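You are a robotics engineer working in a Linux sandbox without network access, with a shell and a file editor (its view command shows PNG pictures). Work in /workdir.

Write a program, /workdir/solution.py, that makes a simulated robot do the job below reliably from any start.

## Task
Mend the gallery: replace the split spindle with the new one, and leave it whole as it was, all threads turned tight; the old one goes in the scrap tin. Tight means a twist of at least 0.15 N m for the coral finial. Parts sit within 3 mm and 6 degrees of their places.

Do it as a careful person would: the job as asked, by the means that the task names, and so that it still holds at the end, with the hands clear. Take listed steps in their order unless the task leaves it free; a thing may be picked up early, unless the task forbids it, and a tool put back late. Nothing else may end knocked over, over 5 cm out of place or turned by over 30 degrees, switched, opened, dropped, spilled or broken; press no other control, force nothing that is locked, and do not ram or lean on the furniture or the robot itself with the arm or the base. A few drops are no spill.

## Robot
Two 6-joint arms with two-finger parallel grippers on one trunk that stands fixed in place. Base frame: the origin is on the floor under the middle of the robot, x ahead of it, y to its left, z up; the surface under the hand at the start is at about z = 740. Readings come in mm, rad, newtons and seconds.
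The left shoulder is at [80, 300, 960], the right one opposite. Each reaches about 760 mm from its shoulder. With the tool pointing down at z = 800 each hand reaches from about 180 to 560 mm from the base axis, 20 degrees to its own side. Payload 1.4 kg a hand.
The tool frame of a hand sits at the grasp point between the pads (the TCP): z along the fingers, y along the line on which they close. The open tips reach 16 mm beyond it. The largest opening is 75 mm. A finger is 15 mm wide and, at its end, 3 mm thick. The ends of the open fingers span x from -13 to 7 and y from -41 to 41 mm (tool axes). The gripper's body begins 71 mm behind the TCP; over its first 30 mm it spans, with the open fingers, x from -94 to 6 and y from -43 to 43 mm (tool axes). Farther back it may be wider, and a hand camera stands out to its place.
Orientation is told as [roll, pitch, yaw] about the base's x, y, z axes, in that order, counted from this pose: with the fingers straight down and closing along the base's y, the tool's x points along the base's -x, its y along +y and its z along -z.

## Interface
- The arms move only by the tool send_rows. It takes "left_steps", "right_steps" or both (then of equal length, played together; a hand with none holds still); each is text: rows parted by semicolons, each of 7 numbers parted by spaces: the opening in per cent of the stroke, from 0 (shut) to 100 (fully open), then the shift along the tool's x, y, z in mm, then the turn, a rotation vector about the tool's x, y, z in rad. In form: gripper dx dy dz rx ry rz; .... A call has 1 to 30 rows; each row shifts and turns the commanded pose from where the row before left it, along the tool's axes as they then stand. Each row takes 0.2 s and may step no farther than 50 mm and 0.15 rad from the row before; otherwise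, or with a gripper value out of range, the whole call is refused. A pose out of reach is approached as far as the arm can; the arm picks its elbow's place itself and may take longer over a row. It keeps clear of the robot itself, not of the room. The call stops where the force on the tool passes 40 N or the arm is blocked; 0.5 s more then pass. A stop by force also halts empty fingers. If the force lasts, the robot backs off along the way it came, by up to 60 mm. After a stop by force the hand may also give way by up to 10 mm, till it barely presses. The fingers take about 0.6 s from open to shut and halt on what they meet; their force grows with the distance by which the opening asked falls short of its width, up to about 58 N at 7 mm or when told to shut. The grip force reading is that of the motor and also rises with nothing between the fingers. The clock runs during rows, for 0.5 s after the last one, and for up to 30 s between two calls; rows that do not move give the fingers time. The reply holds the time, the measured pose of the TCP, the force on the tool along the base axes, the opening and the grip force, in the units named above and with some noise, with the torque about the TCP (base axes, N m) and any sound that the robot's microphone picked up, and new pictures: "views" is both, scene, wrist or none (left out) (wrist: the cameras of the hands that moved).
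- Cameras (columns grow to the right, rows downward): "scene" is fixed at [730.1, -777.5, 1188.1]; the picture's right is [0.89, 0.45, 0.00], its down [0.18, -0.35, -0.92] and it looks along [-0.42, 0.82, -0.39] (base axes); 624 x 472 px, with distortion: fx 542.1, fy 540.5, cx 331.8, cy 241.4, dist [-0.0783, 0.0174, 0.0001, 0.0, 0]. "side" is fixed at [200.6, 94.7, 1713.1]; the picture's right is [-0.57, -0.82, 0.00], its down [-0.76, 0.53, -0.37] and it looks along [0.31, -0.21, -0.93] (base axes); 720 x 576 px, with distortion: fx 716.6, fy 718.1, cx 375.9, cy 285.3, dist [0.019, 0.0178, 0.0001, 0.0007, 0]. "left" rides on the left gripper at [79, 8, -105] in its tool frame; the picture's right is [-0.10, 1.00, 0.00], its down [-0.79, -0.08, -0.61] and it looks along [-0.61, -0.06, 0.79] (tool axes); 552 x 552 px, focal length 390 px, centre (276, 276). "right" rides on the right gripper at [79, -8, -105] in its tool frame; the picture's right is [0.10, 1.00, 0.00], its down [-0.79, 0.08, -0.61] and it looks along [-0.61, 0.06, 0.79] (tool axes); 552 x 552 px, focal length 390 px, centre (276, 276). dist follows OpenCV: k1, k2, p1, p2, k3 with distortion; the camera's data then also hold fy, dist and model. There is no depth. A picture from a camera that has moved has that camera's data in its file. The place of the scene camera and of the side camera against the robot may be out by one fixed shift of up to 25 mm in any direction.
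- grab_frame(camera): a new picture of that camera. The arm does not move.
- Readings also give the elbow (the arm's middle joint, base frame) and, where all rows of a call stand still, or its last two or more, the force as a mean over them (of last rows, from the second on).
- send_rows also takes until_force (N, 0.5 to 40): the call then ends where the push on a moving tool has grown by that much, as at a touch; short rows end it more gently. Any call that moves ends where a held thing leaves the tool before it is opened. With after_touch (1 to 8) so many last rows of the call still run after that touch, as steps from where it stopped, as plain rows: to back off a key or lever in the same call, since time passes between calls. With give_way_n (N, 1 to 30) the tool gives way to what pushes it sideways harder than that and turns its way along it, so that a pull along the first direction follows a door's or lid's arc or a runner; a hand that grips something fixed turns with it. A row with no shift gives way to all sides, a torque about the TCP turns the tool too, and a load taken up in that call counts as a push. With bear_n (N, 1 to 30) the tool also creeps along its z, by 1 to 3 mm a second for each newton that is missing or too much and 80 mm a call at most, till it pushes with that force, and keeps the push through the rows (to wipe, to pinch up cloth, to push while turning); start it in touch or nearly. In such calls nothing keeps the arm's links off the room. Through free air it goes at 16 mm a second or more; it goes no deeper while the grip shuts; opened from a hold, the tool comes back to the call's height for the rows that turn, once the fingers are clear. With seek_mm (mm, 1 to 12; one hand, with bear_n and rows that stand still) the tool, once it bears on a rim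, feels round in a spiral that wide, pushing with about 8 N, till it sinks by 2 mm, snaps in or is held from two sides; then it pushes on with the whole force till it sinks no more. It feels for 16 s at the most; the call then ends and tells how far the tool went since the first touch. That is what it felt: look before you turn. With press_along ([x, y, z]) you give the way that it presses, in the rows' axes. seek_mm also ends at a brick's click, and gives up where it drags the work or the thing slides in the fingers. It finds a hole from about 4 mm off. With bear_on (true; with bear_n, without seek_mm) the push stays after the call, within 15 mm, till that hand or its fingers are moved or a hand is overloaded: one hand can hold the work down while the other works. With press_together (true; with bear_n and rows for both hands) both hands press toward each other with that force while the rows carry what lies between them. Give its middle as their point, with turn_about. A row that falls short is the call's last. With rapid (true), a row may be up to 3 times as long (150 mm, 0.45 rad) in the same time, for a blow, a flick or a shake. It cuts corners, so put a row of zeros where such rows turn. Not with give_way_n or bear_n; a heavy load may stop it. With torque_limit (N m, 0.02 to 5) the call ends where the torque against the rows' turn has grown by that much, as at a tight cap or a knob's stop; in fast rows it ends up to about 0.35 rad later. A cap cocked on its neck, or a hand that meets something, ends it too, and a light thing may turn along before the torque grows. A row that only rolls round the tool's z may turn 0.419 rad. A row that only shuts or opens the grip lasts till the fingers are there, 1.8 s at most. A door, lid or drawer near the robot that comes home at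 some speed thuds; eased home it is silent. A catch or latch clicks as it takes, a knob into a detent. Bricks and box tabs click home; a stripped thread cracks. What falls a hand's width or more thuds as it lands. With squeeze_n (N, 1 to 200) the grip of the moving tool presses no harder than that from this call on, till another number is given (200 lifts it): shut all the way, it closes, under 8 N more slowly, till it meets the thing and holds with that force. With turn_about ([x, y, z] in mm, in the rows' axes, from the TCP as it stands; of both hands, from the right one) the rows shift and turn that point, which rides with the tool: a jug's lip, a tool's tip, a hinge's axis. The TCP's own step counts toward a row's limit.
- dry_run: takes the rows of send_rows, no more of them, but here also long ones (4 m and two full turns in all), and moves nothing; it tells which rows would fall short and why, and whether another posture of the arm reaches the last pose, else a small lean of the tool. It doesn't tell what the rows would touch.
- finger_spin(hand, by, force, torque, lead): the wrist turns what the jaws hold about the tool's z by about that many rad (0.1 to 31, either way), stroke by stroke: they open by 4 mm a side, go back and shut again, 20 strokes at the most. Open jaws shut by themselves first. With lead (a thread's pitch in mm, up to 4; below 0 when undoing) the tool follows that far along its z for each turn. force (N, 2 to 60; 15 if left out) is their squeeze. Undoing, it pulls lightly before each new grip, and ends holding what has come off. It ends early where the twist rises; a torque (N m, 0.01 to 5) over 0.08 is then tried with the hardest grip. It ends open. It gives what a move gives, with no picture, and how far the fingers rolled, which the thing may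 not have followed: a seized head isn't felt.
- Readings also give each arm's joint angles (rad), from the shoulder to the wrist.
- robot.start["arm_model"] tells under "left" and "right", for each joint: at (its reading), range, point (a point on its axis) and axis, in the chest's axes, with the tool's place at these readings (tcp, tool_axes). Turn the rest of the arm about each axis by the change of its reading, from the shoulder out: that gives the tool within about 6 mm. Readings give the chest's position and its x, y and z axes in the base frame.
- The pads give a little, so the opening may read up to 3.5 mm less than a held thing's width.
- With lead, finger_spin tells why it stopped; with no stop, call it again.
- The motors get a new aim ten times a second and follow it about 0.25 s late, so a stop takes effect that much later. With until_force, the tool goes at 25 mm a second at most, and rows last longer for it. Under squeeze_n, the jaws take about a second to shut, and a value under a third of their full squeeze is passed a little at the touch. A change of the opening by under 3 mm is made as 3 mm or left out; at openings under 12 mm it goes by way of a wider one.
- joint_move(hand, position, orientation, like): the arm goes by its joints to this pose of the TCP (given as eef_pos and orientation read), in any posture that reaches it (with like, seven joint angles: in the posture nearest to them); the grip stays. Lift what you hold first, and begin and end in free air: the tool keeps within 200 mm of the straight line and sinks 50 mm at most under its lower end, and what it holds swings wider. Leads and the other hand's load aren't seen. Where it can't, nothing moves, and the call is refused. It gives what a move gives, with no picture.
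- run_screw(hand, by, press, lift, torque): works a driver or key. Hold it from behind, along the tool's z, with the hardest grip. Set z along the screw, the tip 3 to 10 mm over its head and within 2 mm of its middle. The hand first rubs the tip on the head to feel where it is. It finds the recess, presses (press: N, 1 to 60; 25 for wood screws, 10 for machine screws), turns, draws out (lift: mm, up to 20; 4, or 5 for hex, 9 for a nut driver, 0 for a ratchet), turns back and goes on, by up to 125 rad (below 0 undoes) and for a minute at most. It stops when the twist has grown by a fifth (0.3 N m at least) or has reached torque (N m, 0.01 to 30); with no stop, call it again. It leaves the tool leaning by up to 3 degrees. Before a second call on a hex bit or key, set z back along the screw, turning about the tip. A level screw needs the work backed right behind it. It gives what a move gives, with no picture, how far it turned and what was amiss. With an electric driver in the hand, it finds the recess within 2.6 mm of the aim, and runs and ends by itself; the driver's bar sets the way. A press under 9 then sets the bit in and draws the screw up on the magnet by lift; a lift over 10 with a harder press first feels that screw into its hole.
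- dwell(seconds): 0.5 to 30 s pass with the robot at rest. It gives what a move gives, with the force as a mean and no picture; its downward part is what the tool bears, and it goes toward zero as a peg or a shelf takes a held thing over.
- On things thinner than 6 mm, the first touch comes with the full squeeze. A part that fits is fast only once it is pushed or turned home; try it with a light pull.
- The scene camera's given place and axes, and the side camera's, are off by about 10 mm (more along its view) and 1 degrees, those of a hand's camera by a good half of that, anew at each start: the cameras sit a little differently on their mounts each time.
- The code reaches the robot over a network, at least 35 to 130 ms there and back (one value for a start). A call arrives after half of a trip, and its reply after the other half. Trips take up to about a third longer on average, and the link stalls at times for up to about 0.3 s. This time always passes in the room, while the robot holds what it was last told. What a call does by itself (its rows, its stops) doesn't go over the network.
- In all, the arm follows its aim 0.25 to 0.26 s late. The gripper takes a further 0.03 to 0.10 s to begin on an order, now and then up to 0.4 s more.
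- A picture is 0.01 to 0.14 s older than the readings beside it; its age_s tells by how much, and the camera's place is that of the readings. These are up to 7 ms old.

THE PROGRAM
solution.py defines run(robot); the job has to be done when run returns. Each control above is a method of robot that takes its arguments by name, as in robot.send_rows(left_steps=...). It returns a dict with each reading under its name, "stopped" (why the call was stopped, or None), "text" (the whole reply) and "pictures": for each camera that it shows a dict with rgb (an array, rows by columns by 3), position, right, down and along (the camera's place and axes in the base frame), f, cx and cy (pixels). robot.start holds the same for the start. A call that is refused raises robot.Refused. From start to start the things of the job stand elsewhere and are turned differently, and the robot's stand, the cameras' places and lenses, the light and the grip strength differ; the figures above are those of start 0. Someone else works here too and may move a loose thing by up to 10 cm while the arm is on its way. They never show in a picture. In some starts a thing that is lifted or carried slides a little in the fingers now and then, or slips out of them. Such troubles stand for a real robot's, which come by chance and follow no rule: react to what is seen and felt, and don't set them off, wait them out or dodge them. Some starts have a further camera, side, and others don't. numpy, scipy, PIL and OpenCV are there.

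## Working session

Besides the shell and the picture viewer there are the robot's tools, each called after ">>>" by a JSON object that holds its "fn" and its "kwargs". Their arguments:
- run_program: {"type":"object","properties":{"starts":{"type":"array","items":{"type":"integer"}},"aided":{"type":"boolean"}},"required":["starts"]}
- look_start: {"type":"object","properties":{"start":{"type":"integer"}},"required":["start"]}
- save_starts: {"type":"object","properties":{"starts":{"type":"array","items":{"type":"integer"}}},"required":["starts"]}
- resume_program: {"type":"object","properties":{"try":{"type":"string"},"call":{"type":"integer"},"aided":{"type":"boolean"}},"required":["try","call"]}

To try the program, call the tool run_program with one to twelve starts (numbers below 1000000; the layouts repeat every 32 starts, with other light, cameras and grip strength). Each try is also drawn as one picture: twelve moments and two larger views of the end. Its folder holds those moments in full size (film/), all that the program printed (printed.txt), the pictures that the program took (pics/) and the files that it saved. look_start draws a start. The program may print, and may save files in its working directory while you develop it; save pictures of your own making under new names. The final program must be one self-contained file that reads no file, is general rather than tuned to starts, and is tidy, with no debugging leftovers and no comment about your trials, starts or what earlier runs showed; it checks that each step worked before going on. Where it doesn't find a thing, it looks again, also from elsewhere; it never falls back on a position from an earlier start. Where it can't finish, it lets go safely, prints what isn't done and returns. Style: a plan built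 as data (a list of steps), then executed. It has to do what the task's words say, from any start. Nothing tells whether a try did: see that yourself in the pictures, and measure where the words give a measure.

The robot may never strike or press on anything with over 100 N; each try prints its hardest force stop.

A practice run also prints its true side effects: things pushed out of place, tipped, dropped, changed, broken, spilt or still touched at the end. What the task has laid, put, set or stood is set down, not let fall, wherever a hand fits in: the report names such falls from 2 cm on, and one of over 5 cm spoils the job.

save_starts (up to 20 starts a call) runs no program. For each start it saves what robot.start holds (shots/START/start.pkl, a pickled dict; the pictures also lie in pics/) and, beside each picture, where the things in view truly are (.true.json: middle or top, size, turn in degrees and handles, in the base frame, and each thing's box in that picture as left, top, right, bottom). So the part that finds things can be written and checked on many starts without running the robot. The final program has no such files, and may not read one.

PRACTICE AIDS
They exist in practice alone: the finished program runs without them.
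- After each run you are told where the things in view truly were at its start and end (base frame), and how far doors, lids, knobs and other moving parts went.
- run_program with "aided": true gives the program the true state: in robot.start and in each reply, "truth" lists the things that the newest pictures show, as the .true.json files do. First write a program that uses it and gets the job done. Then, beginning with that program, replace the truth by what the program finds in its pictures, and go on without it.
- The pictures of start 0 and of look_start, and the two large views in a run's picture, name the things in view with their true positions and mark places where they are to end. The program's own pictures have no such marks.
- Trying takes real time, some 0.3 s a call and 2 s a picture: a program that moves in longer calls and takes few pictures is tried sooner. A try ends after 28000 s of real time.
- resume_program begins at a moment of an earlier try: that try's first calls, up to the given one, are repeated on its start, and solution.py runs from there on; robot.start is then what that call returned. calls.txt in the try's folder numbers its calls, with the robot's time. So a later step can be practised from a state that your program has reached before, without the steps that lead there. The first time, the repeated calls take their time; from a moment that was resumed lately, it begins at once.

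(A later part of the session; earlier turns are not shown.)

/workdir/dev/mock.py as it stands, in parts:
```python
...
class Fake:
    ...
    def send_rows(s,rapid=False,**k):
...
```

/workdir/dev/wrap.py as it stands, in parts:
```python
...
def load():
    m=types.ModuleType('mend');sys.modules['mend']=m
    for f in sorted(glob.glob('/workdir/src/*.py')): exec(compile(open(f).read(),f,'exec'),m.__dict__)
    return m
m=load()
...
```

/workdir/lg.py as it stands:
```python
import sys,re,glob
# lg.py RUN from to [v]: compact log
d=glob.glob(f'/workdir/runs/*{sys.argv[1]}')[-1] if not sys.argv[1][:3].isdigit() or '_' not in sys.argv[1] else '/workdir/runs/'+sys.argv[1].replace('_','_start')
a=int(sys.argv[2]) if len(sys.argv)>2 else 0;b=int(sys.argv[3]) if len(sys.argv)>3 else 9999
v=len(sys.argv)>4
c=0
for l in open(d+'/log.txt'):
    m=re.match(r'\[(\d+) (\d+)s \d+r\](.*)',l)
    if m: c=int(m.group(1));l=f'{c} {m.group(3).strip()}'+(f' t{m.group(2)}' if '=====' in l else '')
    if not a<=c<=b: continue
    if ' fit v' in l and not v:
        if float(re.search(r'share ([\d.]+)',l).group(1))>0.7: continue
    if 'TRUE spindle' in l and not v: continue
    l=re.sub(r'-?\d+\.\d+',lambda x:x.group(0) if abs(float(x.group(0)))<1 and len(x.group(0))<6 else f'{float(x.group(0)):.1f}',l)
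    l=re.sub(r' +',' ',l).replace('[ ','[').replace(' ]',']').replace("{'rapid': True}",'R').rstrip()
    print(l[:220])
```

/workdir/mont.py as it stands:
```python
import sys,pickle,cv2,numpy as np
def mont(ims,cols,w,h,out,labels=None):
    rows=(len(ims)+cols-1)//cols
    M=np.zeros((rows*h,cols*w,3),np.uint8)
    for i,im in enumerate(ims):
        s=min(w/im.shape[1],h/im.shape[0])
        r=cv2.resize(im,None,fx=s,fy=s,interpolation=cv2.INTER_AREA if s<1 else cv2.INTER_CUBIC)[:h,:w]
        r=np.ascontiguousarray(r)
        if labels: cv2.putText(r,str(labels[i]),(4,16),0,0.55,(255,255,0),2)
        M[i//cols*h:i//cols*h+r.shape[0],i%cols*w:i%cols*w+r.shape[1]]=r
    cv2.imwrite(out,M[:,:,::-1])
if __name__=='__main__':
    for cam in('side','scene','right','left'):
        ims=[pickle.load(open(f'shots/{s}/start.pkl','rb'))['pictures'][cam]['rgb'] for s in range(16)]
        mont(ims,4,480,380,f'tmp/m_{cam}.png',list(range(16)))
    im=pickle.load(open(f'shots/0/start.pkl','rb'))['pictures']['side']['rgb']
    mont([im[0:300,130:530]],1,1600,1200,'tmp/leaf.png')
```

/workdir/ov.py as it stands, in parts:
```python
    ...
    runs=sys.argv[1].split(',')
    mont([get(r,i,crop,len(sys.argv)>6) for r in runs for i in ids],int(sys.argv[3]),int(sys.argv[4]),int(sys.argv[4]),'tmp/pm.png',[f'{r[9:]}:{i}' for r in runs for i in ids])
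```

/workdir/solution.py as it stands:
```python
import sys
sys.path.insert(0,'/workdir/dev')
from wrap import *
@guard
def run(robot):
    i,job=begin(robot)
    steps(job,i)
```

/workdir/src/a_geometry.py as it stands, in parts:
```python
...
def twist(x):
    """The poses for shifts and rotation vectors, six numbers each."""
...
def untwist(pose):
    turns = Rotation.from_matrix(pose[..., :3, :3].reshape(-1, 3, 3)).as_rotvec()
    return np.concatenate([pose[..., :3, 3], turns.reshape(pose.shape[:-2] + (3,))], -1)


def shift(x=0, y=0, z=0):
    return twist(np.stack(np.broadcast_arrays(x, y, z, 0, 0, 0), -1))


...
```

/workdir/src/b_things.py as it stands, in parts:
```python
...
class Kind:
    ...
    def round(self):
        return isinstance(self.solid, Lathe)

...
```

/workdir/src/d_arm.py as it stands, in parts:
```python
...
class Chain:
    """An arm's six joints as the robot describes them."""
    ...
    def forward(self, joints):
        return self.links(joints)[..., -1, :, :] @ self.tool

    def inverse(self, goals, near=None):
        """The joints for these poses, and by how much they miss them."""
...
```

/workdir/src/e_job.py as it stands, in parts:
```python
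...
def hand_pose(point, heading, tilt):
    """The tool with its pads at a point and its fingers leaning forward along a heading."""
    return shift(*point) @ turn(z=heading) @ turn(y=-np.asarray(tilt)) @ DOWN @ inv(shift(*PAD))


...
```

```bash
cd /workdir && cat > dev/fric.py <<'E'
import sys
sys.path.insert(0,'/workdir/dev')
from wrap import *
def run(robot):
    sides=('right','left');C=[m.Chain(robot.start,s) for s in sides]
    def meas(r):
        out=[]
        for s,c in zip(sides,C):
            T=m.twist(np.r_[r[s+'_eef_pos'],m.Rotation.from_euler('xyz',r[s+'_orientation']).as_rotvec()])@m.DOWN
            out.append(c.inverse(T,np.array(r[s+'_joint angles'])[m.Chain.MOVING])[0])
        return np.array(out)
    q=meas(robot.start);D=[]
    def send(path,tag,**k):
        nonlocal q
        path=np.array(path);a={}
        for i,(s,c) in enumerate(zip(sides,C)):
            P=c.forward(np.vstack([q[i],path[:,i]]));st=m.untwist(m.inv(P[:-1])@P[1:])
            a[s+'_steps']=';'.join('100 '+' '.join(f'{x:.6f}' for x in r) for r in st)
        r=robot.send_rows(**a,**k);q=path[-1]
        D.append((tag,path,meas(r),r['time'],np.array([np.array(r[s+'_joint angles'])[m.Chain.MOVING] for s in sides]),np.array([np.r_[r[s+'_contact_force'],r[s+'_ft_torque']] for s in sides])))
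        if r['stopped'] or 'reach' in r['text']: print(tag,r['stopped'])
    R=np.radians;sg=np.array([1,1,-1,1,1,1])
    for p,h,t in (((420,-300,1000),0,20),((510,-220,990),30,38),((290,-260,960),10,0)):
        g=np.array([c.inverse(m.hand_pose((p[0],p[1]*s,p[2]),h*s,t))[0] for c,s in zip(C,(1,-1))])
        send(np.linspace(q,g,13)[1:],'go');send([q]*5,'dwell')
        for s in (1,-1):
            send(np.linspace(q,g+s*R(2)*sg,9)[1:],f'ramp{s}');send([q]*8,'dwell')
            for i in range(10): send([q-s*R(.1)*sg],f'step{-s}')
        for s in (1,-1):
            send(np.linspace(q,g+s*R(4)*sg,3)[1:],f'fast{s}');send([q]*2,'dwell')
        for s in (1,-1):
            send(np.linspace(q,g+s*R(2),9)[1:],f'rampall{s}')
        send([g+x for x in m.SHIVER],'shiver');send([g-x for x in m.SHIVER],'shiver')
        slow=np.radians([0.7*(1-r/28)*np.cos(r*np.pi/2) for r in range(29)])[:,None]*sg
        send([g+x for x in slow],'slowshiver')
    pickle.dump(D,open('fric.pkl','wb'))
E
cp dev/fric.py solution.py
```

```text
(no output)
```

>>> {"fn": "run_program", "kwargs": {"starts": [128,145,150]}}

```text
start 128: the program ran to its end; ended at 153 s after 105 calls; force stops 0; side effects: none; picture: runs/011_start128/film.png
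truly, at the start (base frame, mm): spindle middle [508.0, -70.0, 822.0], turned -90.0 degrees; spindle middle [488.0, -425.0, 796.0], turned -90.0 degrees; spindle middle [508.0, -160.0, 822.0], turned -90.0 degrees; spindle middle [508.0, -205.0, 822.0], turned -90.0 degrees; spindle middle [508.0, -250.0, 822.0], turned -90.0 degrees; gallery rail middle [508.0, -160.0, 859.0], turned -90.0 degrees; oak capping strip middle [508.0, -160.0, 870.0], turned -90.0 degrees; brass collar middle [508.0, -20.0, 878.0], turned -90.0 degrees; brass collar middle [508.0, -300.0, 878.0], turned -90.0 degrees; coral finial middle [508.0, -20.0, 899.0], turned -90.0 degrees; coral finial middle [508.0, -300.0, 899.0], turned -90.0 degrees; split spindle middle [508.0, -115.0, 822.0], turned -90.0 degrees; scrap tray top [528.0, 140.0, 756.0], turned -90.0 degrees; repair work board middle [443.0, -160.0, 753.0], turned -90.0 degrees; dresser gallery middle [473.0, -160.0, 822.0], turned -90.0 degrees; scrap tin middle [528.0, 140.0, 764.0], turned -90.0 degrees
truly, at the end (base frame, mm): spindle middle [508.0, -70.0, 822.0], turned -90.0 degrees; spindle middle [488.0, -425.0, 796.0], turned -90.0 degrees; spindle middle [508.0, -160.0, 822.0], turned -90.0 degrees; spindle middle [508.0, -205.0, 822.0], turned -90.0 degrees; spindle middle [508.0, -250.0, 822.0], turned -90.0 degrees; gallery rail middle [508.0, -160.0, 859.0], turned -90.0 degrees; oak capping strip middle [508.0, -160.0, 870.0], turned -90.0 degrees; brass collar middle [508.0, -20.0, 878.0], turned -90.0 degrees; brass collar middle [508.0, -300.0, 878.0], turned -90.0 degrees; coral finial middle [508.0, -20.0, 899.0], turned -90.0 degrees; coral finial middle [508.0, -300.0, 899.0], turned -90.0 degrees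; split spindle middle [508.0, -115.0, 822.0], turned -90.0 degrees; scrap tray top [528.0, 140.0, 756.0], turned -90.0 degrees; repair work board middle [443.0, -160.0, 753.0], turned -90.0 degrees; dresser gallery middle [473.0, -160.0, 822.0], turned -90.0 degrees; scrap tin middle [528.0, 140.0, 764.0], turned -90.0 degrees

start 145: the program ran to its end; ended at 151 s after 105 calls; force stops 0; side effects: none; picture: runs/011_start145/film.png
truly, at the start (base frame, mm): spindle middle [508.0, -70.0, 822.0], turned -90.0 degrees; spindle middle [488.0, -425.0, 796.0], turned -90.0 degrees; spindle middle [508.0, -160.0, 822.0], turned -90.0 degrees; spindle middle [508.0, -205.0, 822.0], turned -90.0 degrees; spindle middle [508.0, -250.0, 822.0], turned -90.0 degrees; gallery rail middle [508.0, -160.0, 859.0], turned -90.0 degrees; oak capping strip middle [508.0, -160.0, 870.0], turned -90.0 degrees; brass collar middle [508.0, -20.0, 878.0], turned -90.0 degrees; brass collar middle [508.0, -300.0, 878.0], turned -90.0 degrees; coral finial middle [508.0, -20.0, 899.0], turned -90.0 degrees; coral finial middle [508.0, -300.0, 899.0], turned -90.0 degrees; split spindle middle [508.0, -115.0, 822.0], turned -90.0 degrees; scrap tray top [528.0, 140.0, 756.0], turned -90.0 degrees; repair work board middle [443.0, -160.0, 753.0], turned -90.0 degrees; dresser gallery middle [473.0, -160.0, 822.0], turned -90.0 degrees; scrap tin middle [528.0, 140.0, 764.0], turned -90.0 degrees
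truly, at the end (base frame, mm): spindle middle [508.0, -70.0, 822.0], turned -90.0 degrees; spindle middle [488.0, -425.0, 796.0], turned -90.0 degrees; spindle middle [508.0, -160.0, 822.0], turned -90.0 degrees; spindle middle [508.0, -205.0, 822.0], turned -90.0 degrees; spindle middle [508.0, -250.0, 822.0], turned -90.0 degrees; gallery rail middle [508.0, -160.0, 859.0], turned -90.0 degrees; oak capping strip middle [508.0, -160.0, 870.0], turned -90.0 degrees; brass collar middle [508.0, -20.0, 878.0], turned -90.0 degrees; brass collar middle [508.0, -300.0, 878.0], turned -90.0 degrees; coral finial middle [508.0, -20.0, 899.0], turned -90.0 degrees; coral finial middle [508.0, -300.0, 899.0], turned -90.0 degrees; split spindle middle [508.0, -115.0, 822.0], turned -90.0 degrees; scrap tray top [528.0, 140.0, 756.0], turned -90.0 degrees; repair work board middle [443.0, -160.0, 753.0], turned -90.0 degrees; dresser gallery middle [473.0, -160.0, 822.0], turned -90.0 degrees; scrap tin middle [528.0, 140.0, 764.0], turned -90.0 degrees

start 150: the program ran to its end; ended at 148 s after 105 calls; force stops 0; side effects: none; picture: runs/011_start150/film.png
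truly, at the start (base frame, mm): spindle middle [508.0, -70.0, 822.0], turned -90.0 degrees; spindle middle [488.0, -425.0, 796.0], turned -90.0 degrees; spindle middle [508.0, -160.0, 822.0], turned -90.0 degrees; spindle middle [508.0, -205.0, 822.0], turned -90.0 degrees; spindle middle [508.0, -250.0, 822.0], turned -90.0 degrees; gallery rail middle [508.0, -160.0, 859.0], turned -90.0 degrees; oak capping strip middle [508.0, -160.0, 870.0], turned -90.0 degrees; brass collar middle [508.0, -20.0, 878.0], turned -90.0 degrees; brass collar middle [508.0, -300.0, 878.0], turned -90.0 degrees; coral finial middle [508.0, -20.0, 899.0], turned -90.0 degrees; coral finial middle [508.0, -300.0, 899.0], turned -90.0 degrees; split spindle middle [508.0, -115.0, 822.0], turned -90.0 degrees; scrap tray top [528.0, 140.0, 756.0], turned -90.0 degrees; repair work board middle [443.0, -160.0, 753.0], turned -90.0 degrees; dresser gallery middle [473.0, -160.0, 822.0], turned -90.0 degrees; scrap tin middle [528.0, 140.0, 764.0], turned -90.0 degrees
truly, at the end (base frame, mm): spindle middle [508.0, -70.0, 822.0], turned -90.0 degrees; spindle middle [488.0, -425.0, 796.0], turned -90.0 degrees; spindle middle [508.0, -160.0, 822.0], turned -90.0 degrees; spindle middle [508.0, -205.0, 822.0], turned -90.0 degrees; spindle middle [508.0, -250.0, 822.0], turned -90.0 degrees; gallery rail middle [508.0, -160.0, 859.0], turned -90.0 degrees; oak capping strip middle [508.0, -160.0, 870.0], turned -90.0 degrees; brass collar middle [508.0, -20.0, 878.0], turned -90.0 degrees; brass collar middle [508.0, -300.0, 878.0], turned -90.0 degrees; coral finial middle [508.0, -20.0, 899.0], turned -90.0 degrees; coral finial middle [508.0, -300.0, 899.0], turned -90.0 degrees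; split spindle middle [508.0, -115.0, 822.0], turned -90.0 degrees; scrap tray top [528.0, 140.0, 756.0], turned -90.0 degrees; repair work board middle [443.0, -160.0, 753.0], turned -90.0 degrees; dresser gallery middle [473.0, -160.0, 822.0], turned -90.0 degrees; scrap tin middle [528.0, 140.0, 764.0], turned -90.0 degrees
```

```bash
cd /workdir && cat > dev/t16.py <<'E'
import pickle,numpy as np,matplotlib
matplotlib.use('Agg');import matplotlib.pyplot as plt
fig,ax=plt.subplots(6,1,figsize=(16,13),sharex=True)
for n in (128,145,150):
    D=pickle.load(open(f'runs/011_start{n}/fric.pkl','rb'))
    E=np.degrees([d[1][-1]-d[2] for d in D])
    for j in range(6):
        for a in range(2): ax[j].plot(E[:,a,j],'.-',lw=.6)
        ax[j].grid(True)
ax[5].set_xticks(range(len(D)));ax[5].set_xticklabels([d[0] for d in D],rotation=90,fontsize=7)
plt.tight_layout();plt.savefig('tmp/pm.png',dpi=90)
E
python3 dev/t16.py 2>&1 | tail -3
```

```text
  File "/workdir/dev/t16.py", line 1, in <module>
    import pickle,numpy as np,matplotlib
ModuleNotFoundError: No module named 'matplotlib'
```

View /workdir/tmp/pm.png

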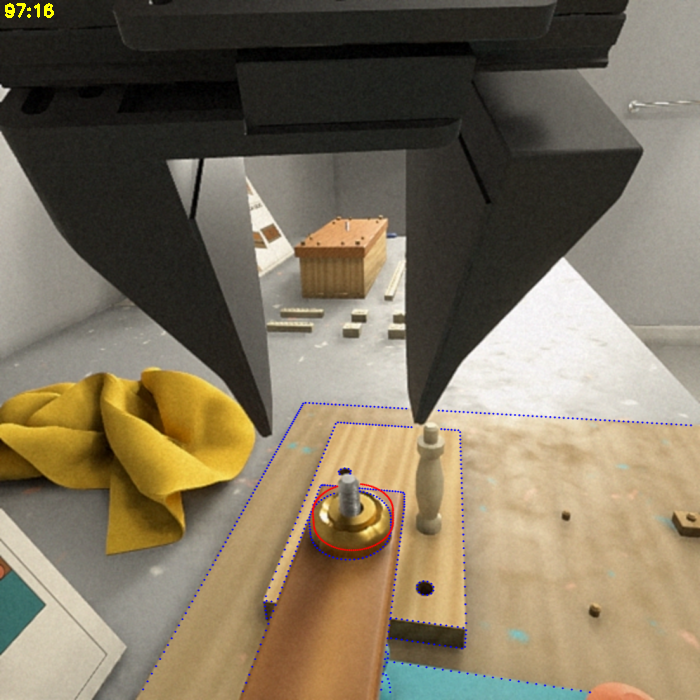

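```bash
cd /workdir && cat > dev/plot.py <<'E'
import numpy as np,cv2
COL=[(200,0,0),(0,140,0),(0,0,220),(200,0,200),(0,150,200),(120,120,0),(0,0,0),(120,120,120)]
def plot(panels,labels=None,W=1400,H=170,grid=None,out='/workdir/tmp/pm.png'):
    """panels: list of list of y or (x,y)"""
    ims=[]
    for P in panels:
        P=[p if isinstance(p,tuple) else (np.arange(len(p)),np.array(p)) for p in P]
        X=np.concatenate([p[0] for p in P]);Y=np.concatenate([p[1] for p in P]);lo,hi=Y.min(),Y.max()+1e-9
        im=np.full((H,W,3),255,np.uint8)
        fx=lambda x:50+(x-X.min())/(np.ptp(X)+1e-9)*(W-60);fy=lambda y:H-6-(y-lo)/(hi-lo)*(H-12)
        g=grid or min(s*10.**e for s in(1,2,5) for e in range(-4,4) if s*10.**e>(hi-lo)/8)
        for y in np.arange(np.ceil(lo/g),hi/g)*g:
            cv2.line(im,(50,int(fy(y))),(W,int(fy(y))),(210,210,210) if abs(y)>1e-9 else (0,0,0));cv2.putText(im,f'{y:.3g}',(2,int(fy(y))+4),0,.4,(0,0,0))
        for k,(x,y) in enumerate(P):
            pts=np.c_[fx(x),fy(y)].astype(int);cv2.polylines(im,[pts],False,COL[k%8],1,cv2.LINE_AA)
            for p in pts: cv2.circle(im,tuple(p),2,COL[k%8],-1)
        ims.append(im)
    if labels:
        t=np.full((W,70,3),255,np.uint8)
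        for i,l in enumerate(labels): cv2.putText(t,str(l),(0,int(fx(i))+4),0,.38,(0,0,0))
        ims.append(np.rot90(t))
    cv2.imwrite(out,np.vstack(ims))
E
cat > dev/t16.py <<'E'
import pickle,numpy as np
from plot import plot
P=[[] for j in range(6)]
for n in (128,145,150):
    D=pickle.load(open(f'runs/011_start{n}/fric.pkl','rb'))
    E=np.degrees([d[1][-1]-d[2] for d in D])
    for j in range(6):
        for a in range(2): P[j].append(E[:,a,j].clip(-1,1))
plot(P,[d[0] for d in D])
E
python3 dev/t16.py 2>&1 | tail -3
```

```text
(no output)
```

View /workdir/tmp/pm.png

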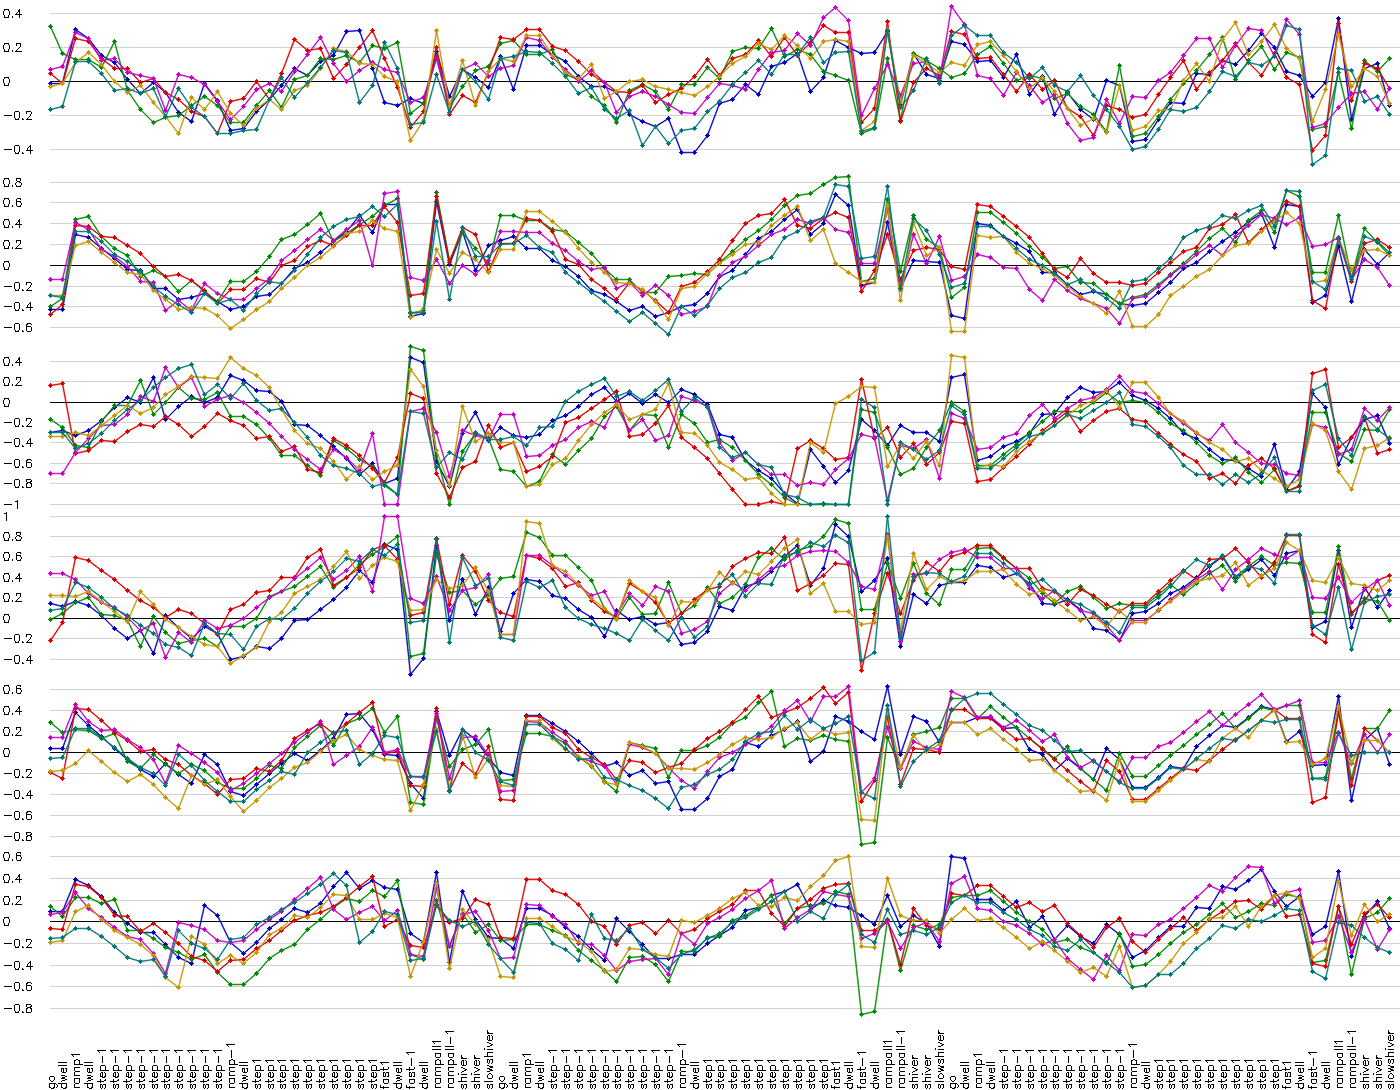

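```bash
cd /workdir && cat > dev/t16.py <<'E'
import pickle,numpy as np
from wrap import *
st=pickle.load(open('/workdir/shots/0/start.pkl','rb'))
c=m.Chain(st,'right')
for n in (128,):
    D=pickle.load(open(f'runs/011_start{n}/fric.pkl','rb'))
    for a,b in zip(D[36:70],D[37:]):
        print(f'{b[0]:10s}',np.degrees(b[2][0]-a[2][0]),np.degrees(b[4][0]-a[4][0]),(c.forward(b[2][0])-c.forward(a[2][0]))[:3,3],(c.forward(b[2][0])-c.forward(b[1][-1][0]))[:3,3].round(1))
E
python3 dev/t16.py 2>&1 | sed 's/  */ /g'
```

```text
ramp1 [ 1.74 2.12 -1.98 1.86 1.43 1.63] [ 1.72 2.06 -1.89 1.83 1.43 1.6 ] [-0.6 10.8 -7.5] [ 0.2 -0.7 -0.1]
dwell [ 0. -0. -0.02 0.02 0. 0. ] [0. 0. 0. 0. 0. 0.] [-0. -0. 0.1] [ 0.2 -0.7 -0. ]
step-1 [-0.04 0.01 -0.04 0.04 -0.02 -0.04] [0. 0. 0. 0. 0. 0.] [ 0.1 -0.3 0.1] [ 0.2 -0.5 -0.3]
step-1 [-0.06 -0.04 0.06 -0.07 -0.02 0.01] [-0.11 -0.06 0. -0.11 -0.11 0. ] [ 0.1 -0.4 0.1] [ 0.3 -0.3 -0.5]
step-1 [-0.01 -0. 0. 0. -0.01 -0.01] [0. 0. 0. 0. 0. 0.] [ 0. -0.1 -0. ] [ 0.2 0.2 -0.9]
step-1 [-0.04 0.03 -0.02 -0.02 0.01 0.02] [0. 0. 0. 0. 0. 0.] [ 0.2 -0.3 -0.1] [ 0.3 0.4 -1.3]
step-1 [-0.1 -0.06 0.03 0.08 0.03 0. ] [-0.06 0. -0.11 0.23 0. 0. ] [-0.3 -0.9 0.1] [-0.1 0.1 -1.6]
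step-1 [-0.07 -0.03 0.24 -0.35 -0.13 -0.49] [-0.11 -0.11 0.52 -0.63 0. -0.4 ] [ 0.6 -0.4 -0.6] [ 0.5 0.3 -2.5]
step-1 [ 0.03 -0.02 0.02 -0.01 0.02 0.03] [0.11 0. 0. 0. 0. 0. ] [-0.1 0.2 0. ] [ 0.3 1. -2.9]
step-1 [-0.06 -0.13 0.2 -0.14 -0.15 0.01] [-0.11 -0.11 0.11 0. -0.11 0. ] [-0.3 -0.1 0.1] [-0.1 1.5 -3.1]
step-1 [-0.07 -0.01 0.01 -0.01 0.02 0.04] [-0.11 0. 0. 0. -0.06 0. ] [ 0.1 -0.6 0. ] [-0. 1.5 -3.5]
step-1 [-0.14 -0.14 0.18 -0.13 -0.12 -0.1 ] [-0.11 -0.11 0. 0. 0. -0.11] [-0.1 -0.9 0.2] [-0.2 1.2 -3.6]
ramp-1 [-2.8 -3.06 2.87 -2.78 -2.74 -3.04] [-2.75 -2.98 2.92 -2.81 -2.81 -3.09] [ 1.1 -16.3 11.3] [-0.5 1.9 -2.9]
dwell [ 0. -0.02 0.05 -0.03 0. 0. ] [ 0. -0.11 0.06 0. 0. 0. ] [-0.1 -0. -0.1] [-0.6 1.9 -3. ]
step1 [0. 0. 0. 0. 0. 0.] [0. 0. 0. 0. 0. 0.] [0. 0. 0.] [-0.6 1.3 -2.6]
step1 [-0.09 -0.07 0.2 -0.15 -0.11 0.02] [-0.11 -0.06 0.34 -0.29 -0.11 0.06] [-0.2 -0.4 -0.4] [-0.8 0.4 -2.7]
step1 [ 0.08 0.05 -0.07 0.14 0.03 0.03] [0. 0. 0. 0. 0. 0.] [-0.3 0.5 -0.2] [-1. 0.3 -2.5]
step1 [ 0.01 -0.06 0.12 -0.13 -0.15 -0.06] [0.11 0. 0. 0. 0. 0. ] [-0.1 0.5 0. ] [-1.1 0.2 -2.2]
step1 [ 0.16 -0.05 -0. 0.06 0.14 0.08] [ 0.06 0. -0.11 0.11 0. 0. ] [-0.4 0.9 0.2] [-1.5 0.6 -1.6]
step1 [-0.07 0.03 -0.01 -0.01 -0.01 -0.01] [0. 0. 0. 0. 0. 0.] [ 0.2 -0.5 -0.1] [-1.2 -0.5 -1.4]
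step1 [ 0.08 -0.02 0.05 -0.05 0.05 0.06] [0. 0. 0. 0. 0. 0.] [-0.1 0.5 -0.1] [-1.3 -0.6 -1.1]
step1 [ 0.04 0. -0. -0.01 0.03 0.04] [0.11 0.06 0. 0. 0. 0.11] [-0. 0.3 -0. ] [-1.3 -0.8 -0.7]
step1 [ 0.33 0.34 -0.63 0.5 0.47 0.33] [ 0.29 0.23 -0.52 0.4 0.63 0.4 ] [0.5 1.5 0.3] [-0.7 0.1 -0.1]
step1 [ 0.01 0. 0.07 -0.07 0.01 0.01] [0. 0. 0. 0. 0. 0.] [-0. 0.1 -0.3] [-0.7 -0.4 -0. ]
fast1 [ 4.78 4.72 -4.84 4.58 4.66 5.05] [ 4.81 4.81 -4.87 4.58 4.58 4.98] [ -2.51 27.8 -15.39] [ 0.5 -1. 2. ]
dwell [ 0.04 0.11 -0.12 0.12 0.05 0.02] [0. 0. 0. 0. 0. 0.] [-0. 0.2 -0.3] [ 0.5 -0.8 1.7]
fast-1 [-7.96 -7.23 7.51 -7.46 -7.9 -7.92] [-7.91 -7.22 7.45 -7.39 -7.79 -7.85] [ 4.31 -45.4 24.49] [ 0.5 -0.7 -1.9]
dwell [-0.01 -0.02 0.1 -0.11 0.07 0.09] [0. 0. 0. 0. 0.06 0.06] [-0. -0.2 -0.3] [ 0.5 -0.9 -2.2]
rampall1 [ 5.87 5.42 -1.85 5.78 5.49 5.73] [ 5.9 5.39 -1.78 5.67 5.5 5.84] [-18.61 32.1 -41.29] [ 0.6 -0.5 1.5]
rampall-1 [-3.57 -3.37 -4.2 -3.14 -3.35 -3.72] [-3.61 -3.38 -4.01 -3.27 -3.38 -3.84] [ 30.2 -17.8 58.5] [-1.7 0.9 -3.9]
shiver [1.7 1.73 2.06 1.49 1.64 1.9 ] [1.72 1.66 2.01 1.6 1.6 1.89] [-13.4 9. -30.1] [-0.2 -0.4 -0.9]
shiver [0.12 0.01 0. 0.09 0.05 0.07] [0.17 0. 0. 0.06 0.17 0.11] [-0.5 0.8 -0.3] [-0.7 0.4 -1.2]
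slowshiver [ 0.02 0.01 0.09 -0.17 0.2 0.22] [-0.06 0.11 0. -0.06 0. 0.11] [ 0.3 -0.2 -0.4] [-0.4 0.2 -1.6]
go [ 3.2 -14.85 18.54 31.76 14.05 17.99] [ 3.21 -14.9 18.62 31.68 14.15 18.11] [-213.99 -38.27 -27.73] [ 2.7 -0.1 -1.2]
```

```bash
cd /workdir && cat > dev/fric2.py <<'E'
import sys
sys.path.insert(0,'/workdir/dev')
from wrap import *
def run(robot):
    sides=('right','left');C=[m.Chain(robot.start,s) for s in sides];R=np.radians
    def meas(r):
        return np.array([m.twist(np.r_[r[s+'_eef_pos'],m.Rotation.from_euler('xyz',r[s+'_orientation']).as_rotvec()])@m.DOWN for s in sides])
    told=meas(robot.start);D=[]
    aim=np.array([c.inverse(T,c.rest)[0] for c,T in zip(C,told)]);lead=np.zeros((2,6))
    LAG=R([.22,.4,.35,.3,.3,.28]);SAG=R([0,.05,-.33,.25,0,0])
    def ik(P): return np.array([c.inverse(T,q)[0] for c,T,q in zip(C,P,aim)])
    def send(path,tag,goal):
        nonlocal aim,lead,told
        rows=[]
        for q in path: lead=np.clip(lead+2*(q-aim),-LAG,LAG);aim=q;rows.append(q+lead+SAG)
        rows=np.array(rows);a={}
        for i,(s,c) in enumerate(zip(sides,C)):
            P=np.concatenate([[told[i]],c.forward(rows[:,i])]);st=m.untwist(m.inv(P[:-1])@P[1:]);told[i]=P[-1]
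            a[s+'_steps']=';'.join('100 '+' '.join(f'{x:.6f}' for x in r) for r in st)
        r=robot.send_rows(**a);M=meas(r)
        D.append((tag,np.c_[(M-goal)[:,:3,3],np.degrees(m.untwist(M@m.inv(goal))[:,3:])]))
        if r['stopped'] or 'reach' in r['text']: print(tag,r['stopped'])
        return M
    for var in 'ABC':
      for p,h,t in (((420,-300,1000),0,20),((510,-220,990),30,38),((290,-260,960),10,0)):
        G=np.array([m.hand_pose((p[0],p[1]*s,p[2]),h*s,t) for s in (1,-1)])
        up=lambda z:m.shift(z=z)@G
        send(list(np.linspace(aim,np.array([c.inverse(T)[0] for c,T in zip(C,up(30))]),13)[1:]),(var,'go'),up(30))
        bias=np.zeros((2,6))
        for k,gain in enumerate((1,.7,.5,.5)):
            side=R([.4,0,0,0,.5,.5])*(var!='A')
            path=[ik(up(20))] if k==0 else []
            if var=='C': path+=[ik(up(5))+side,ik(up(5))+side,ik(up(2.5)),ik(G)]
            else: path+=[ik(up(9))+side,ik(up(9))+side,ik(up(6)),ik(up(3)),ik(G)]
            M=send([q+bias for q in path+[path[-1]]],(var,k),G)
            last=bias;bias=bias+gain*(ik(G)-ik(M))
        send([ik(up(z))+last for z in(-2.5,-5,-5)],(var,'down'),m.shift(z=-5)@M)
    pickle.dump(D,open('fric.pkl','wb'))
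E
cp dev/fric2.py solution.py
cat > dev/t16.py <<'E'
import pickle,numpy as np,glob,collections
np.set_printoptions(precision=2,suppress=True)
A=collections.defaultdict(list)
for f in glob.glob('runs/012*/fric.pkl'):
    for t,e in pickle.load(open(f,'rb')): A[t]+=list(e)
for t,e in A.items(): e=np.array(e);print(t,'mean',e.mean(0)[:3],'rms',np.sqrt((e**2).mean(0)),'max',abs(e).max(0)[:3])
E
```

```text
(no output)
```

>>> {"fn": "run_program", "kwargs": {"starts": [128,145,150]}}

```text
start 128: the program ran to its end; ended at 104 s after 54 calls; force stops 0; side effects: none; picture: runs/012_start128/film.png
truly, at the start (base frame, mm): spindle middle [508.0, -70.0, 822.0], turned -90.0 degrees; spindle middle [488.0, -425.0, 796.0], turned -90.0 degrees; spindle middle [508.0, -160.0, 822.0], turned -90.0 degrees; spindle middle [508.0, -205.0, 822.0], turned -90.0 degrees; spindle middle [508.0, -250.0, 822.0], turned -90.0 degrees; gallery rail middle [508.0, -160.0, 859.0], turned -90.0 degrees; oak capping strip middle [508.0, -160.0, 870.0], turned -90.0 degrees; brass collar middle [508.0, -20.0, 878.0], turned -90.0 degrees; brass collar middle [508.0, -300.0, 878.0], turned -90.0 degrees; coral finial middle [508.0, -20.0, 899.0], turned -90.0 degrees; coral finial middle [508.0, -300.0, 899.0], turned -90.0 degrees; split spindle middle [508.0, -115.0, 822.0], turned -90.0 degrees; scrap tray top [528.0, 140.0, 756.0], turned -90.0 degrees; repair work board middle [443.0, -160.0, 753.0], turned -90.0 degrees; dresser gallery middle [473.0, -160.0, 822.0], turned -90.0 degrees; scrap tin middle [528.0, 140.0, 764.0], turned -90.0 degrees
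truly, at the end (base frame, mm): spindle middle [508.0, -70.0, 822.0], turned -90.0 degrees; spindle middle [488.0, -425.0, 796.0], turned -90.0 degrees; spindle middle [508.0, -160.0, 822.0], turned -90.0 degrees; spindle middle [508.0, -205.0, 822.0], turned -90.0 degrees; spindle middle [508.0, -250.0, 822.0], turned -90.0 degrees; gallery rail middle [508.0, -160.0, 859.0], turned -90.0 degrees; oak capping strip middle [508.0, -160.0, 870.0], turned -90.0 degrees; brass collar middle [508.0, -20.0, 878.0], turned -90.0 degrees; brass collar middle [508.0, -300.0, 878.0], turned -90.0 degrees; coral finial middle [508.0, -20.0, 899.0], turned -90.0 degrees; coral finial middle [508.0, -300.0, 899.0], turned -90.0 degrees; split spindle middle [508.0, -115.0, 822.0], turned -90.0 degrees; scrap tray top [528.0, 140.0, 756.0], turned -90.0 degrees; repair work board middle [443.0, -160.0, 753.0], turned -90.0 degrees; dresser gallery middle [473.0, -160.0, 822.0], turned -90.0 degrees; scrap tin middle [528.0, 140.0, 764.0], turned -90.0 degrees

start 145: the program ran to its end; ended at 103 s after 54 calls; force stops 0; side effects: none; picture: runs/012_start145/film.png
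truly, at the start (base frame, mm): spindle middle [508.0, -70.0, 822.0], turned -90.0 degrees; spindle middle [488.0, -425.0, 796.0], turned -90.0 degrees; spindle middle [508.0, -160.0, 822.0], turned -90.0 degrees; spindle middle [508.0, -205.0, 822.0], turned -90.0 degrees; spindle middle [508.0, -250.0, 822.0], turned -90.0 degrees; gallery rail middle [508.0, -160.0, 859.0], turned -90.0 degrees; oak capping strip middle [508.0, -160.0, 870.0], turned -90.0 degrees; brass collar middle [508.0, -20.0, 878.0], turned -90.0 degrees; brass collar middle [508.0, -300.0, 878.0], turned -90.0 degrees; coral finial middle [508.0, -20.0, 899.0], turned -90.0 degrees; coral finial middle [508.0, -300.0, 899.0], turned -90.0 degrees; split spindle middle [508.0, -115.0, 822.0], turned -90.0 degrees; scrap tray top [528.0, 140.0, 756.0], turned -90.0 degrees; repair work board middle [443.0, -160.0, 753.0], turned -90.0 degrees; dresser gallery middle [473.0, -160.0, 822.0], turned -90.0 degrees; scrap tin middle [528.0, 140.0, 764.0], turned -90.0 degrees
truly, at the end (base frame, mm): spindle middle [508.0, -70.0, 822.0], turned -90.0 degrees; spindle middle [488.0, -425.0, 796.0], turned -90.0 degrees; spindle middle [508.0, -160.0, 822.0], turned -90.0 degrees; spindle middle [508.0, -205.0, 822.0], turned -90.0 degrees; spindle middle [508.0, -250.0, 822.0], turned -90.0 degrees; gallery rail middle [508.0, -160.0, 859.0], turned -90.0 degrees; oak capping strip middle [508.0, -160.0, 870.0], turned -90.0 degrees; brass collar middle [508.0, -20.0, 878.0], turned -90.0 degrees; brass collar middle [508.0, -300.0, 878.0], turned -90.0 degrees; coral finial middle [508.0, -20.0, 899.0], turned -90.0 degrees; coral finial middle [508.0, -300.0, 899.0], turned -90.0 degrees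; split spindle middle [508.0, -115.0, 822.0], turned -90.0 degrees; scrap tray top [528.0, 140.0, 756.0], turned -90.0 degrees; repair work board middle [443.0, -160.0, 753.0], turned -90.0 degrees; dresser gallery middle [473.0, -160.0, 822.0], turned -90.0 degrees; scrap tin middle [528.0, 140.0, 764.0], turned -90.0 degrees

start 150: the program ran to its end; ended at 102 s after 54 calls; force stops 0; side effects: none; picture: runs/012_start150/film.png
truly, at the start (base frame, mm): spindle middle [508.0, -70.0, 822.0], turned -90.0 degrees; spindle middle [488.0, -425.0, 796.0], turned -90.0 degrees; spindle middle [508.0, -160.0, 822.0], turned -90.0 degrees; spindle middle [508.0, -205.0, 822.0], turned -90.0 degrees; spindle middle [508.0, -250.0, 822.0], turned -90.0 degrees; gallery rail middle [508.0, -160.0, 859.0], turned -90.0 degrees; oak capping strip middle [508.0, -160.0, 870.0], turned -90.0 degrees; brass collar middle [508.0, -20.0, 878.0], turned -90.0 degrees; brass collar middle [508.0, -300.0, 878.0], turned -90.0 degrees; coral finial middle [508.0, -20.0, 899.0], turned -90.0 degrees; coral finial middle [508.0, -300.0, 899.0], turned -90.0 degrees; split spindle middle [508.0, -115.0, 822.0], turned -90.0 degrees; scrap tray top [528.0, 140.0, 756.0], turned -90.0 degrees; repair work board middle [443.0, -160.0, 753.0], turned -90.0 degrees; dresser gallery middle [473.0, -160.0, 822.0], turned -90.0 degrees; scrap tin middle [528.0, 140.0, 764.0], turned -90.0 degrees
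truly, at the end (base frame, mm): spindle middle [508.0, -70.0, 822.0], turned -90.0 degrees; spindle middle [488.0, -425.0, 796.0], turned -90.0 degrees; spindle middle [508.0, -160.0, 822.0], turned -90.0 degrees; spindle middle [508.0, -205.0, 822.0], turned -90.0 degrees; spindle middle [508.0, -250.0, 822.0], turned -90.0 degrees; gallery rail middle [508.0, -160.0, 859.0], turned -90.0 degrees; oak capping strip middle [508.0, -160.0, 870.0], turned -90.0 degrees; brass collar middle [508.0, -20.0, 878.0], turned -90.0 degrees; brass collar middle [508.0, -300.0, 878.0], turned -90.0 degrees; coral finial middle [508.0, -20.0, 899.0], turned -90.0 degrees; coral finial middle [508.0, -300.0, 899.0], turned -90.0 degrees; split spindle middle [508.0, -115.0, 822.0], turned -90.0 degrees; scrap tray top [528.0, 140.0, 756.0], turned -90.0 degrees; repair work board middle [443.0, -160.0, 753.0], turned -90.0 degrees; dresser gallery middle [473.0, -160.0, 822.0], turned -90.0 degrees; scrap tin middle [528.0, 140.0, 764.0], turned -90.0 degrees
```

```bash
cd /workdir && python3 dev/t16.py
```

```text
('A', 'go') mean [-0.06  0.52  1.11] rms [0.82 1.14 1.31 0.16 0.15 0.12] max [1.62 2.4  2.49]
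('A', 0) mean [-0.06  0.49  1.67] rms [0.3  1.16 1.8  0.17 0.2  0.15] max [0.62 2.4  2.89]
('A', 1) mean [ 0.21 -0.82 -0.66] rms [0.62 1.46 1.49 0.22 0.31 0.24] max [1.48 2.7  2.9 ]
('A', 2) mean [-0.3   0.39  0.11] rms [0.61 0.71 0.96 0.11 0.16 0.19] max [1.52 1.37 2.2 ]
('A', 3) mean [ 0.03 -0.02  0.16] rms [0.43 0.41 1.1  0.11 0.16 0.18] max [1.01 0.66 2.  ]
('A', 'down') mean [-0.02 -0.07 -0.03] rms [0.51 0.28 0.9  0.08 0.15 0.06] max [1.2 0.6 1.6]
('B', 'go') mean [0.25 0.6  1.06] rms [1.13 1.17 1.36 0.15 0.15 0.27] max [2.39 2.44 2.89]
('B', 0) mean [0.12 0.17 2.23] rms [0.43 0.49 2.34 0.13 0.19 0.13] max [0.98 1.16 3.39]
('B', 1) mean [-0.13  0.32 -0.56] rms [0.53 0.65 1.59 0.18 0.32 0.19] max [0.98 1.2  3.51]
('B', 2) mean [ 0.19 -0.11  0.21] rms [0.57 0.45 1.3  0.15 0.19 0.13] max [1.18 1.   3.19]
('B', 3) mean [-0.   -0.26 -0.59] rms [0.47 0.53 1.57 0.14 0.18 0.13] max [0.88 0.97 3.41]
('B', 'down') mean [ 0.01  0.06 -0.21] rms [0.36 0.4  0.9  0.05 0.13 0.08] max [0.9 1.  1.8]
('C', 'go') mean [0.57 0.46 1.14] rms [0.93 0.85 1.43 0.14 0.15 0.17] max [2.39 1.97 2.6 ]
('C', 0) mean [0.15 0.16 1.76] rms [0.6  0.7  1.89 0.16 0.15 0.13] max [1.18 1.2  2.79]
('C', 1) mean [0.15 0.01 0.29] rms [0.67 0.6  1.59 0.19 0.2  0.19] max [1.21 1.26 3.99]
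('C', 2) mean [-0.03 -0.   -0.04] rms [0.52 0.51 0.94 0.13 0.11 0.14] max [0.92 0.97 2.  ]
('C', 3) mean [0.06 0.12 0.11] rms [0.34 0.48 1.27 0.12 0.15 0.18] max [0.69 0.97 2.6 ]
('C', 'down') mean [-0.17  0.04 -0.07] rms [0.47 0.62 0.74 0.08 0.14 0.07] max [1.  1.4 2.2]
```

```bash
cd /workdir; python3 lg.py 010_104 150 196 | cut -c1-250 | grep -v "settle<" | tail -42
```

```text
192 confirm new spindle [-45.1 0.49 30.0 0.22 0.22 0.]
192 ===== 12 put_on ['rail'] real 867 t440
193 !! send_rows None ["right hand out of reach, approached as far as the arm can: row 9 (row 9: the arm would meet the robot's body; short by 36.0 mm and 0.052 rad)"]
193 r travel<views_of 10 pad [52.4 -245.2 184.9] err [-16.5 18.2 25.1] F [0.7 -0.4 0.2] [-0.02 -0.03 0.02] op 74.5 0.1
194 bar [-4.0 -152.5 16.6 0.34 -0.04 0.32]
195 !! send_rows None ["right hand out of reach, approached as far as the arm can: row 1 (row 1: the arm would meet the robot's body; short by 26.0 mm and 0.105 rad)"]
195 r travel<take 11 pad [52.7 -244.6 187.2] err [57.3 -95.7 133.1] F [-0.1 0.4 1.2] [-0.03 0.04 0.04] op 35.5 0.2
196 confirm rail [-4.0 -152.7 16.9 0.49 -0.08 0.27]
196 Traceback (most recent call last):
 File "/workdir/dev/wrap.py", line 81, in run
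 try: main(robot)
 ~~~~^^^^^^^
 File "solution.py", line 7, in run
 steps(job,i)
 ~~~~~^^^^^^^
 File "/workdir/dev/wrap.py", line 73, in steps
 a,*d=m.PLAN[k];checkpoint(job,k);log('=====',k,a,d,f'real {time.time()-S.real:.0f}');getattr(job,a)(*d)
 ~~~~~~~~~~~~~~^^^^
 File "/workdir/src/e_job.py", line 312, in put_on
 self.take(part, *self.choose_grasp(part, part.home))
 ~~~~~~~~~^^^^^^^^^^^^^^^^^^^^^^^^^^^^^^^^^^^^^^^^^^^
 File "/workdir/src/e_job.py", line 221, in take
 arm.settle(shift(z=4) @ part.pose @ turned @ grip, 2)
 ~~~~~~~~~~^^^^^^^^^^^^^^^^^^^^^^^^^^^^^^^^^^^^^^^^^^^
 File "/workdir/src/d_arm.py", line 277, in settle
 self.shiver().go()
 ~~~~~~~~~~~~~~~~^^
 File "/workdir/dev/wrap.py", line 53, in sd
 j=s.rows;r=send(s,**k);who='<'.join(x.name for x in traceback.extract_stack()[-2:-4:-1])
 ~~~~^^^^^^^
 File "/workdir/src/d_arm.py", line 260, in go
 self.take_readings(self.robot.send_rows(**{f'{self.side}_steps': text}, **options))
 ~~~~~~~~~~~~~~~~~~~~^^^^^^^^^^^^^^^^^^^^^^^^^^^^^^^^^^^^^^^^^^^
 File "/workdir/dev/wrap.py", line 33, in f
 r=getattr(s.r,n)(**k);S.calls+=1;S.t=r.get('time',S.t)
 ~~~~~~~~~~~~^^
Refused: row 1 steps farther than a row can; nothing moved
```

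```bash
cd /workdir && python3 -c "
from mont import mont
import cv2,glob
f=sorted(glob.glob('runs/010_start104/film/*'));print(f[-4:])
ims=[cv2.imread(x)[:,:,::-1] for x in f[-2:]+['start0/pics/000_scene.png','start0/pics/000_side.png']]
mont(ims,2,640,480,'tmp/pm.png',list('abcd'))"
```

```text
['runs/010_start104/film/08_244s.png', 'runs/010_start104/film/09_305s.png', 'runs/010_start104/film/10_358s.png', 'runs/010_start104/film/11_445s.png']
```

View /workdir/tmp/pm.png

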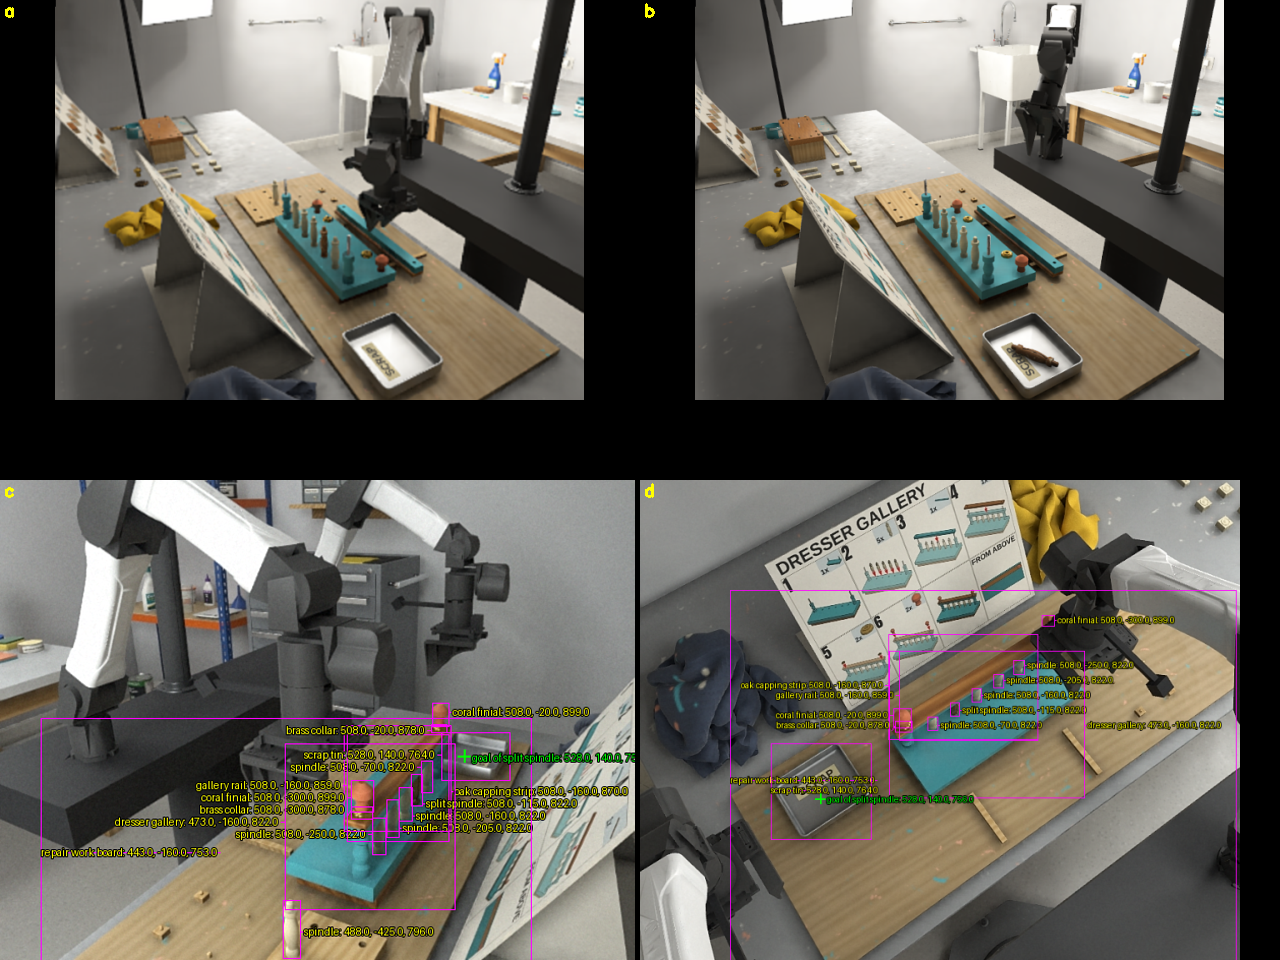

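```bash
cd /workdir && cat > dev/dry.py <<'E'
import sys
sys.path.insert(0,'/workdir/dev')
from wrap import *
def run(robot):
    c=m.Chain(robot.start,'right');r=robot.start
    T=m.twist(np.r_[r['right_eef_pos'],m.Rotation.from_euler('xyz',r['right_orientation']).as_rotvec()])@m.DOWN
    rng=np.random.default_rng(0);D=[]
    while len(D)<400:
        p=rng.uniform((170,-450,780),(340,120,1060));b=np.degrees(np.arctan2(p[1]+300,p[0]-80))
        P=m.hand_pose(p,b+rng.uniform(-80,80),rng.uniform(0,36))
        q,miss=c.inverse(P)
        if miss>.5 or min((q-c.limits[:,0]).min(),(c.limits[:,1]-q).min())<.05: continue
        mid=m.shift(130,0,40)@P
        rows=[m.untwist(m.inv(T)@mid),m.untwist(m.inv(mid)@P)]
        t=robot.dry_run(right_steps=';'.join('100 '+' '.join(f'{x:.5f}' for x in s) for s in rows))['text']
        D.append((P,q,t))
    pickle.dump(D,open('dry.pkl','wb'))
E
cp dev/dry.py solution.py
```

```text
(no output)
```

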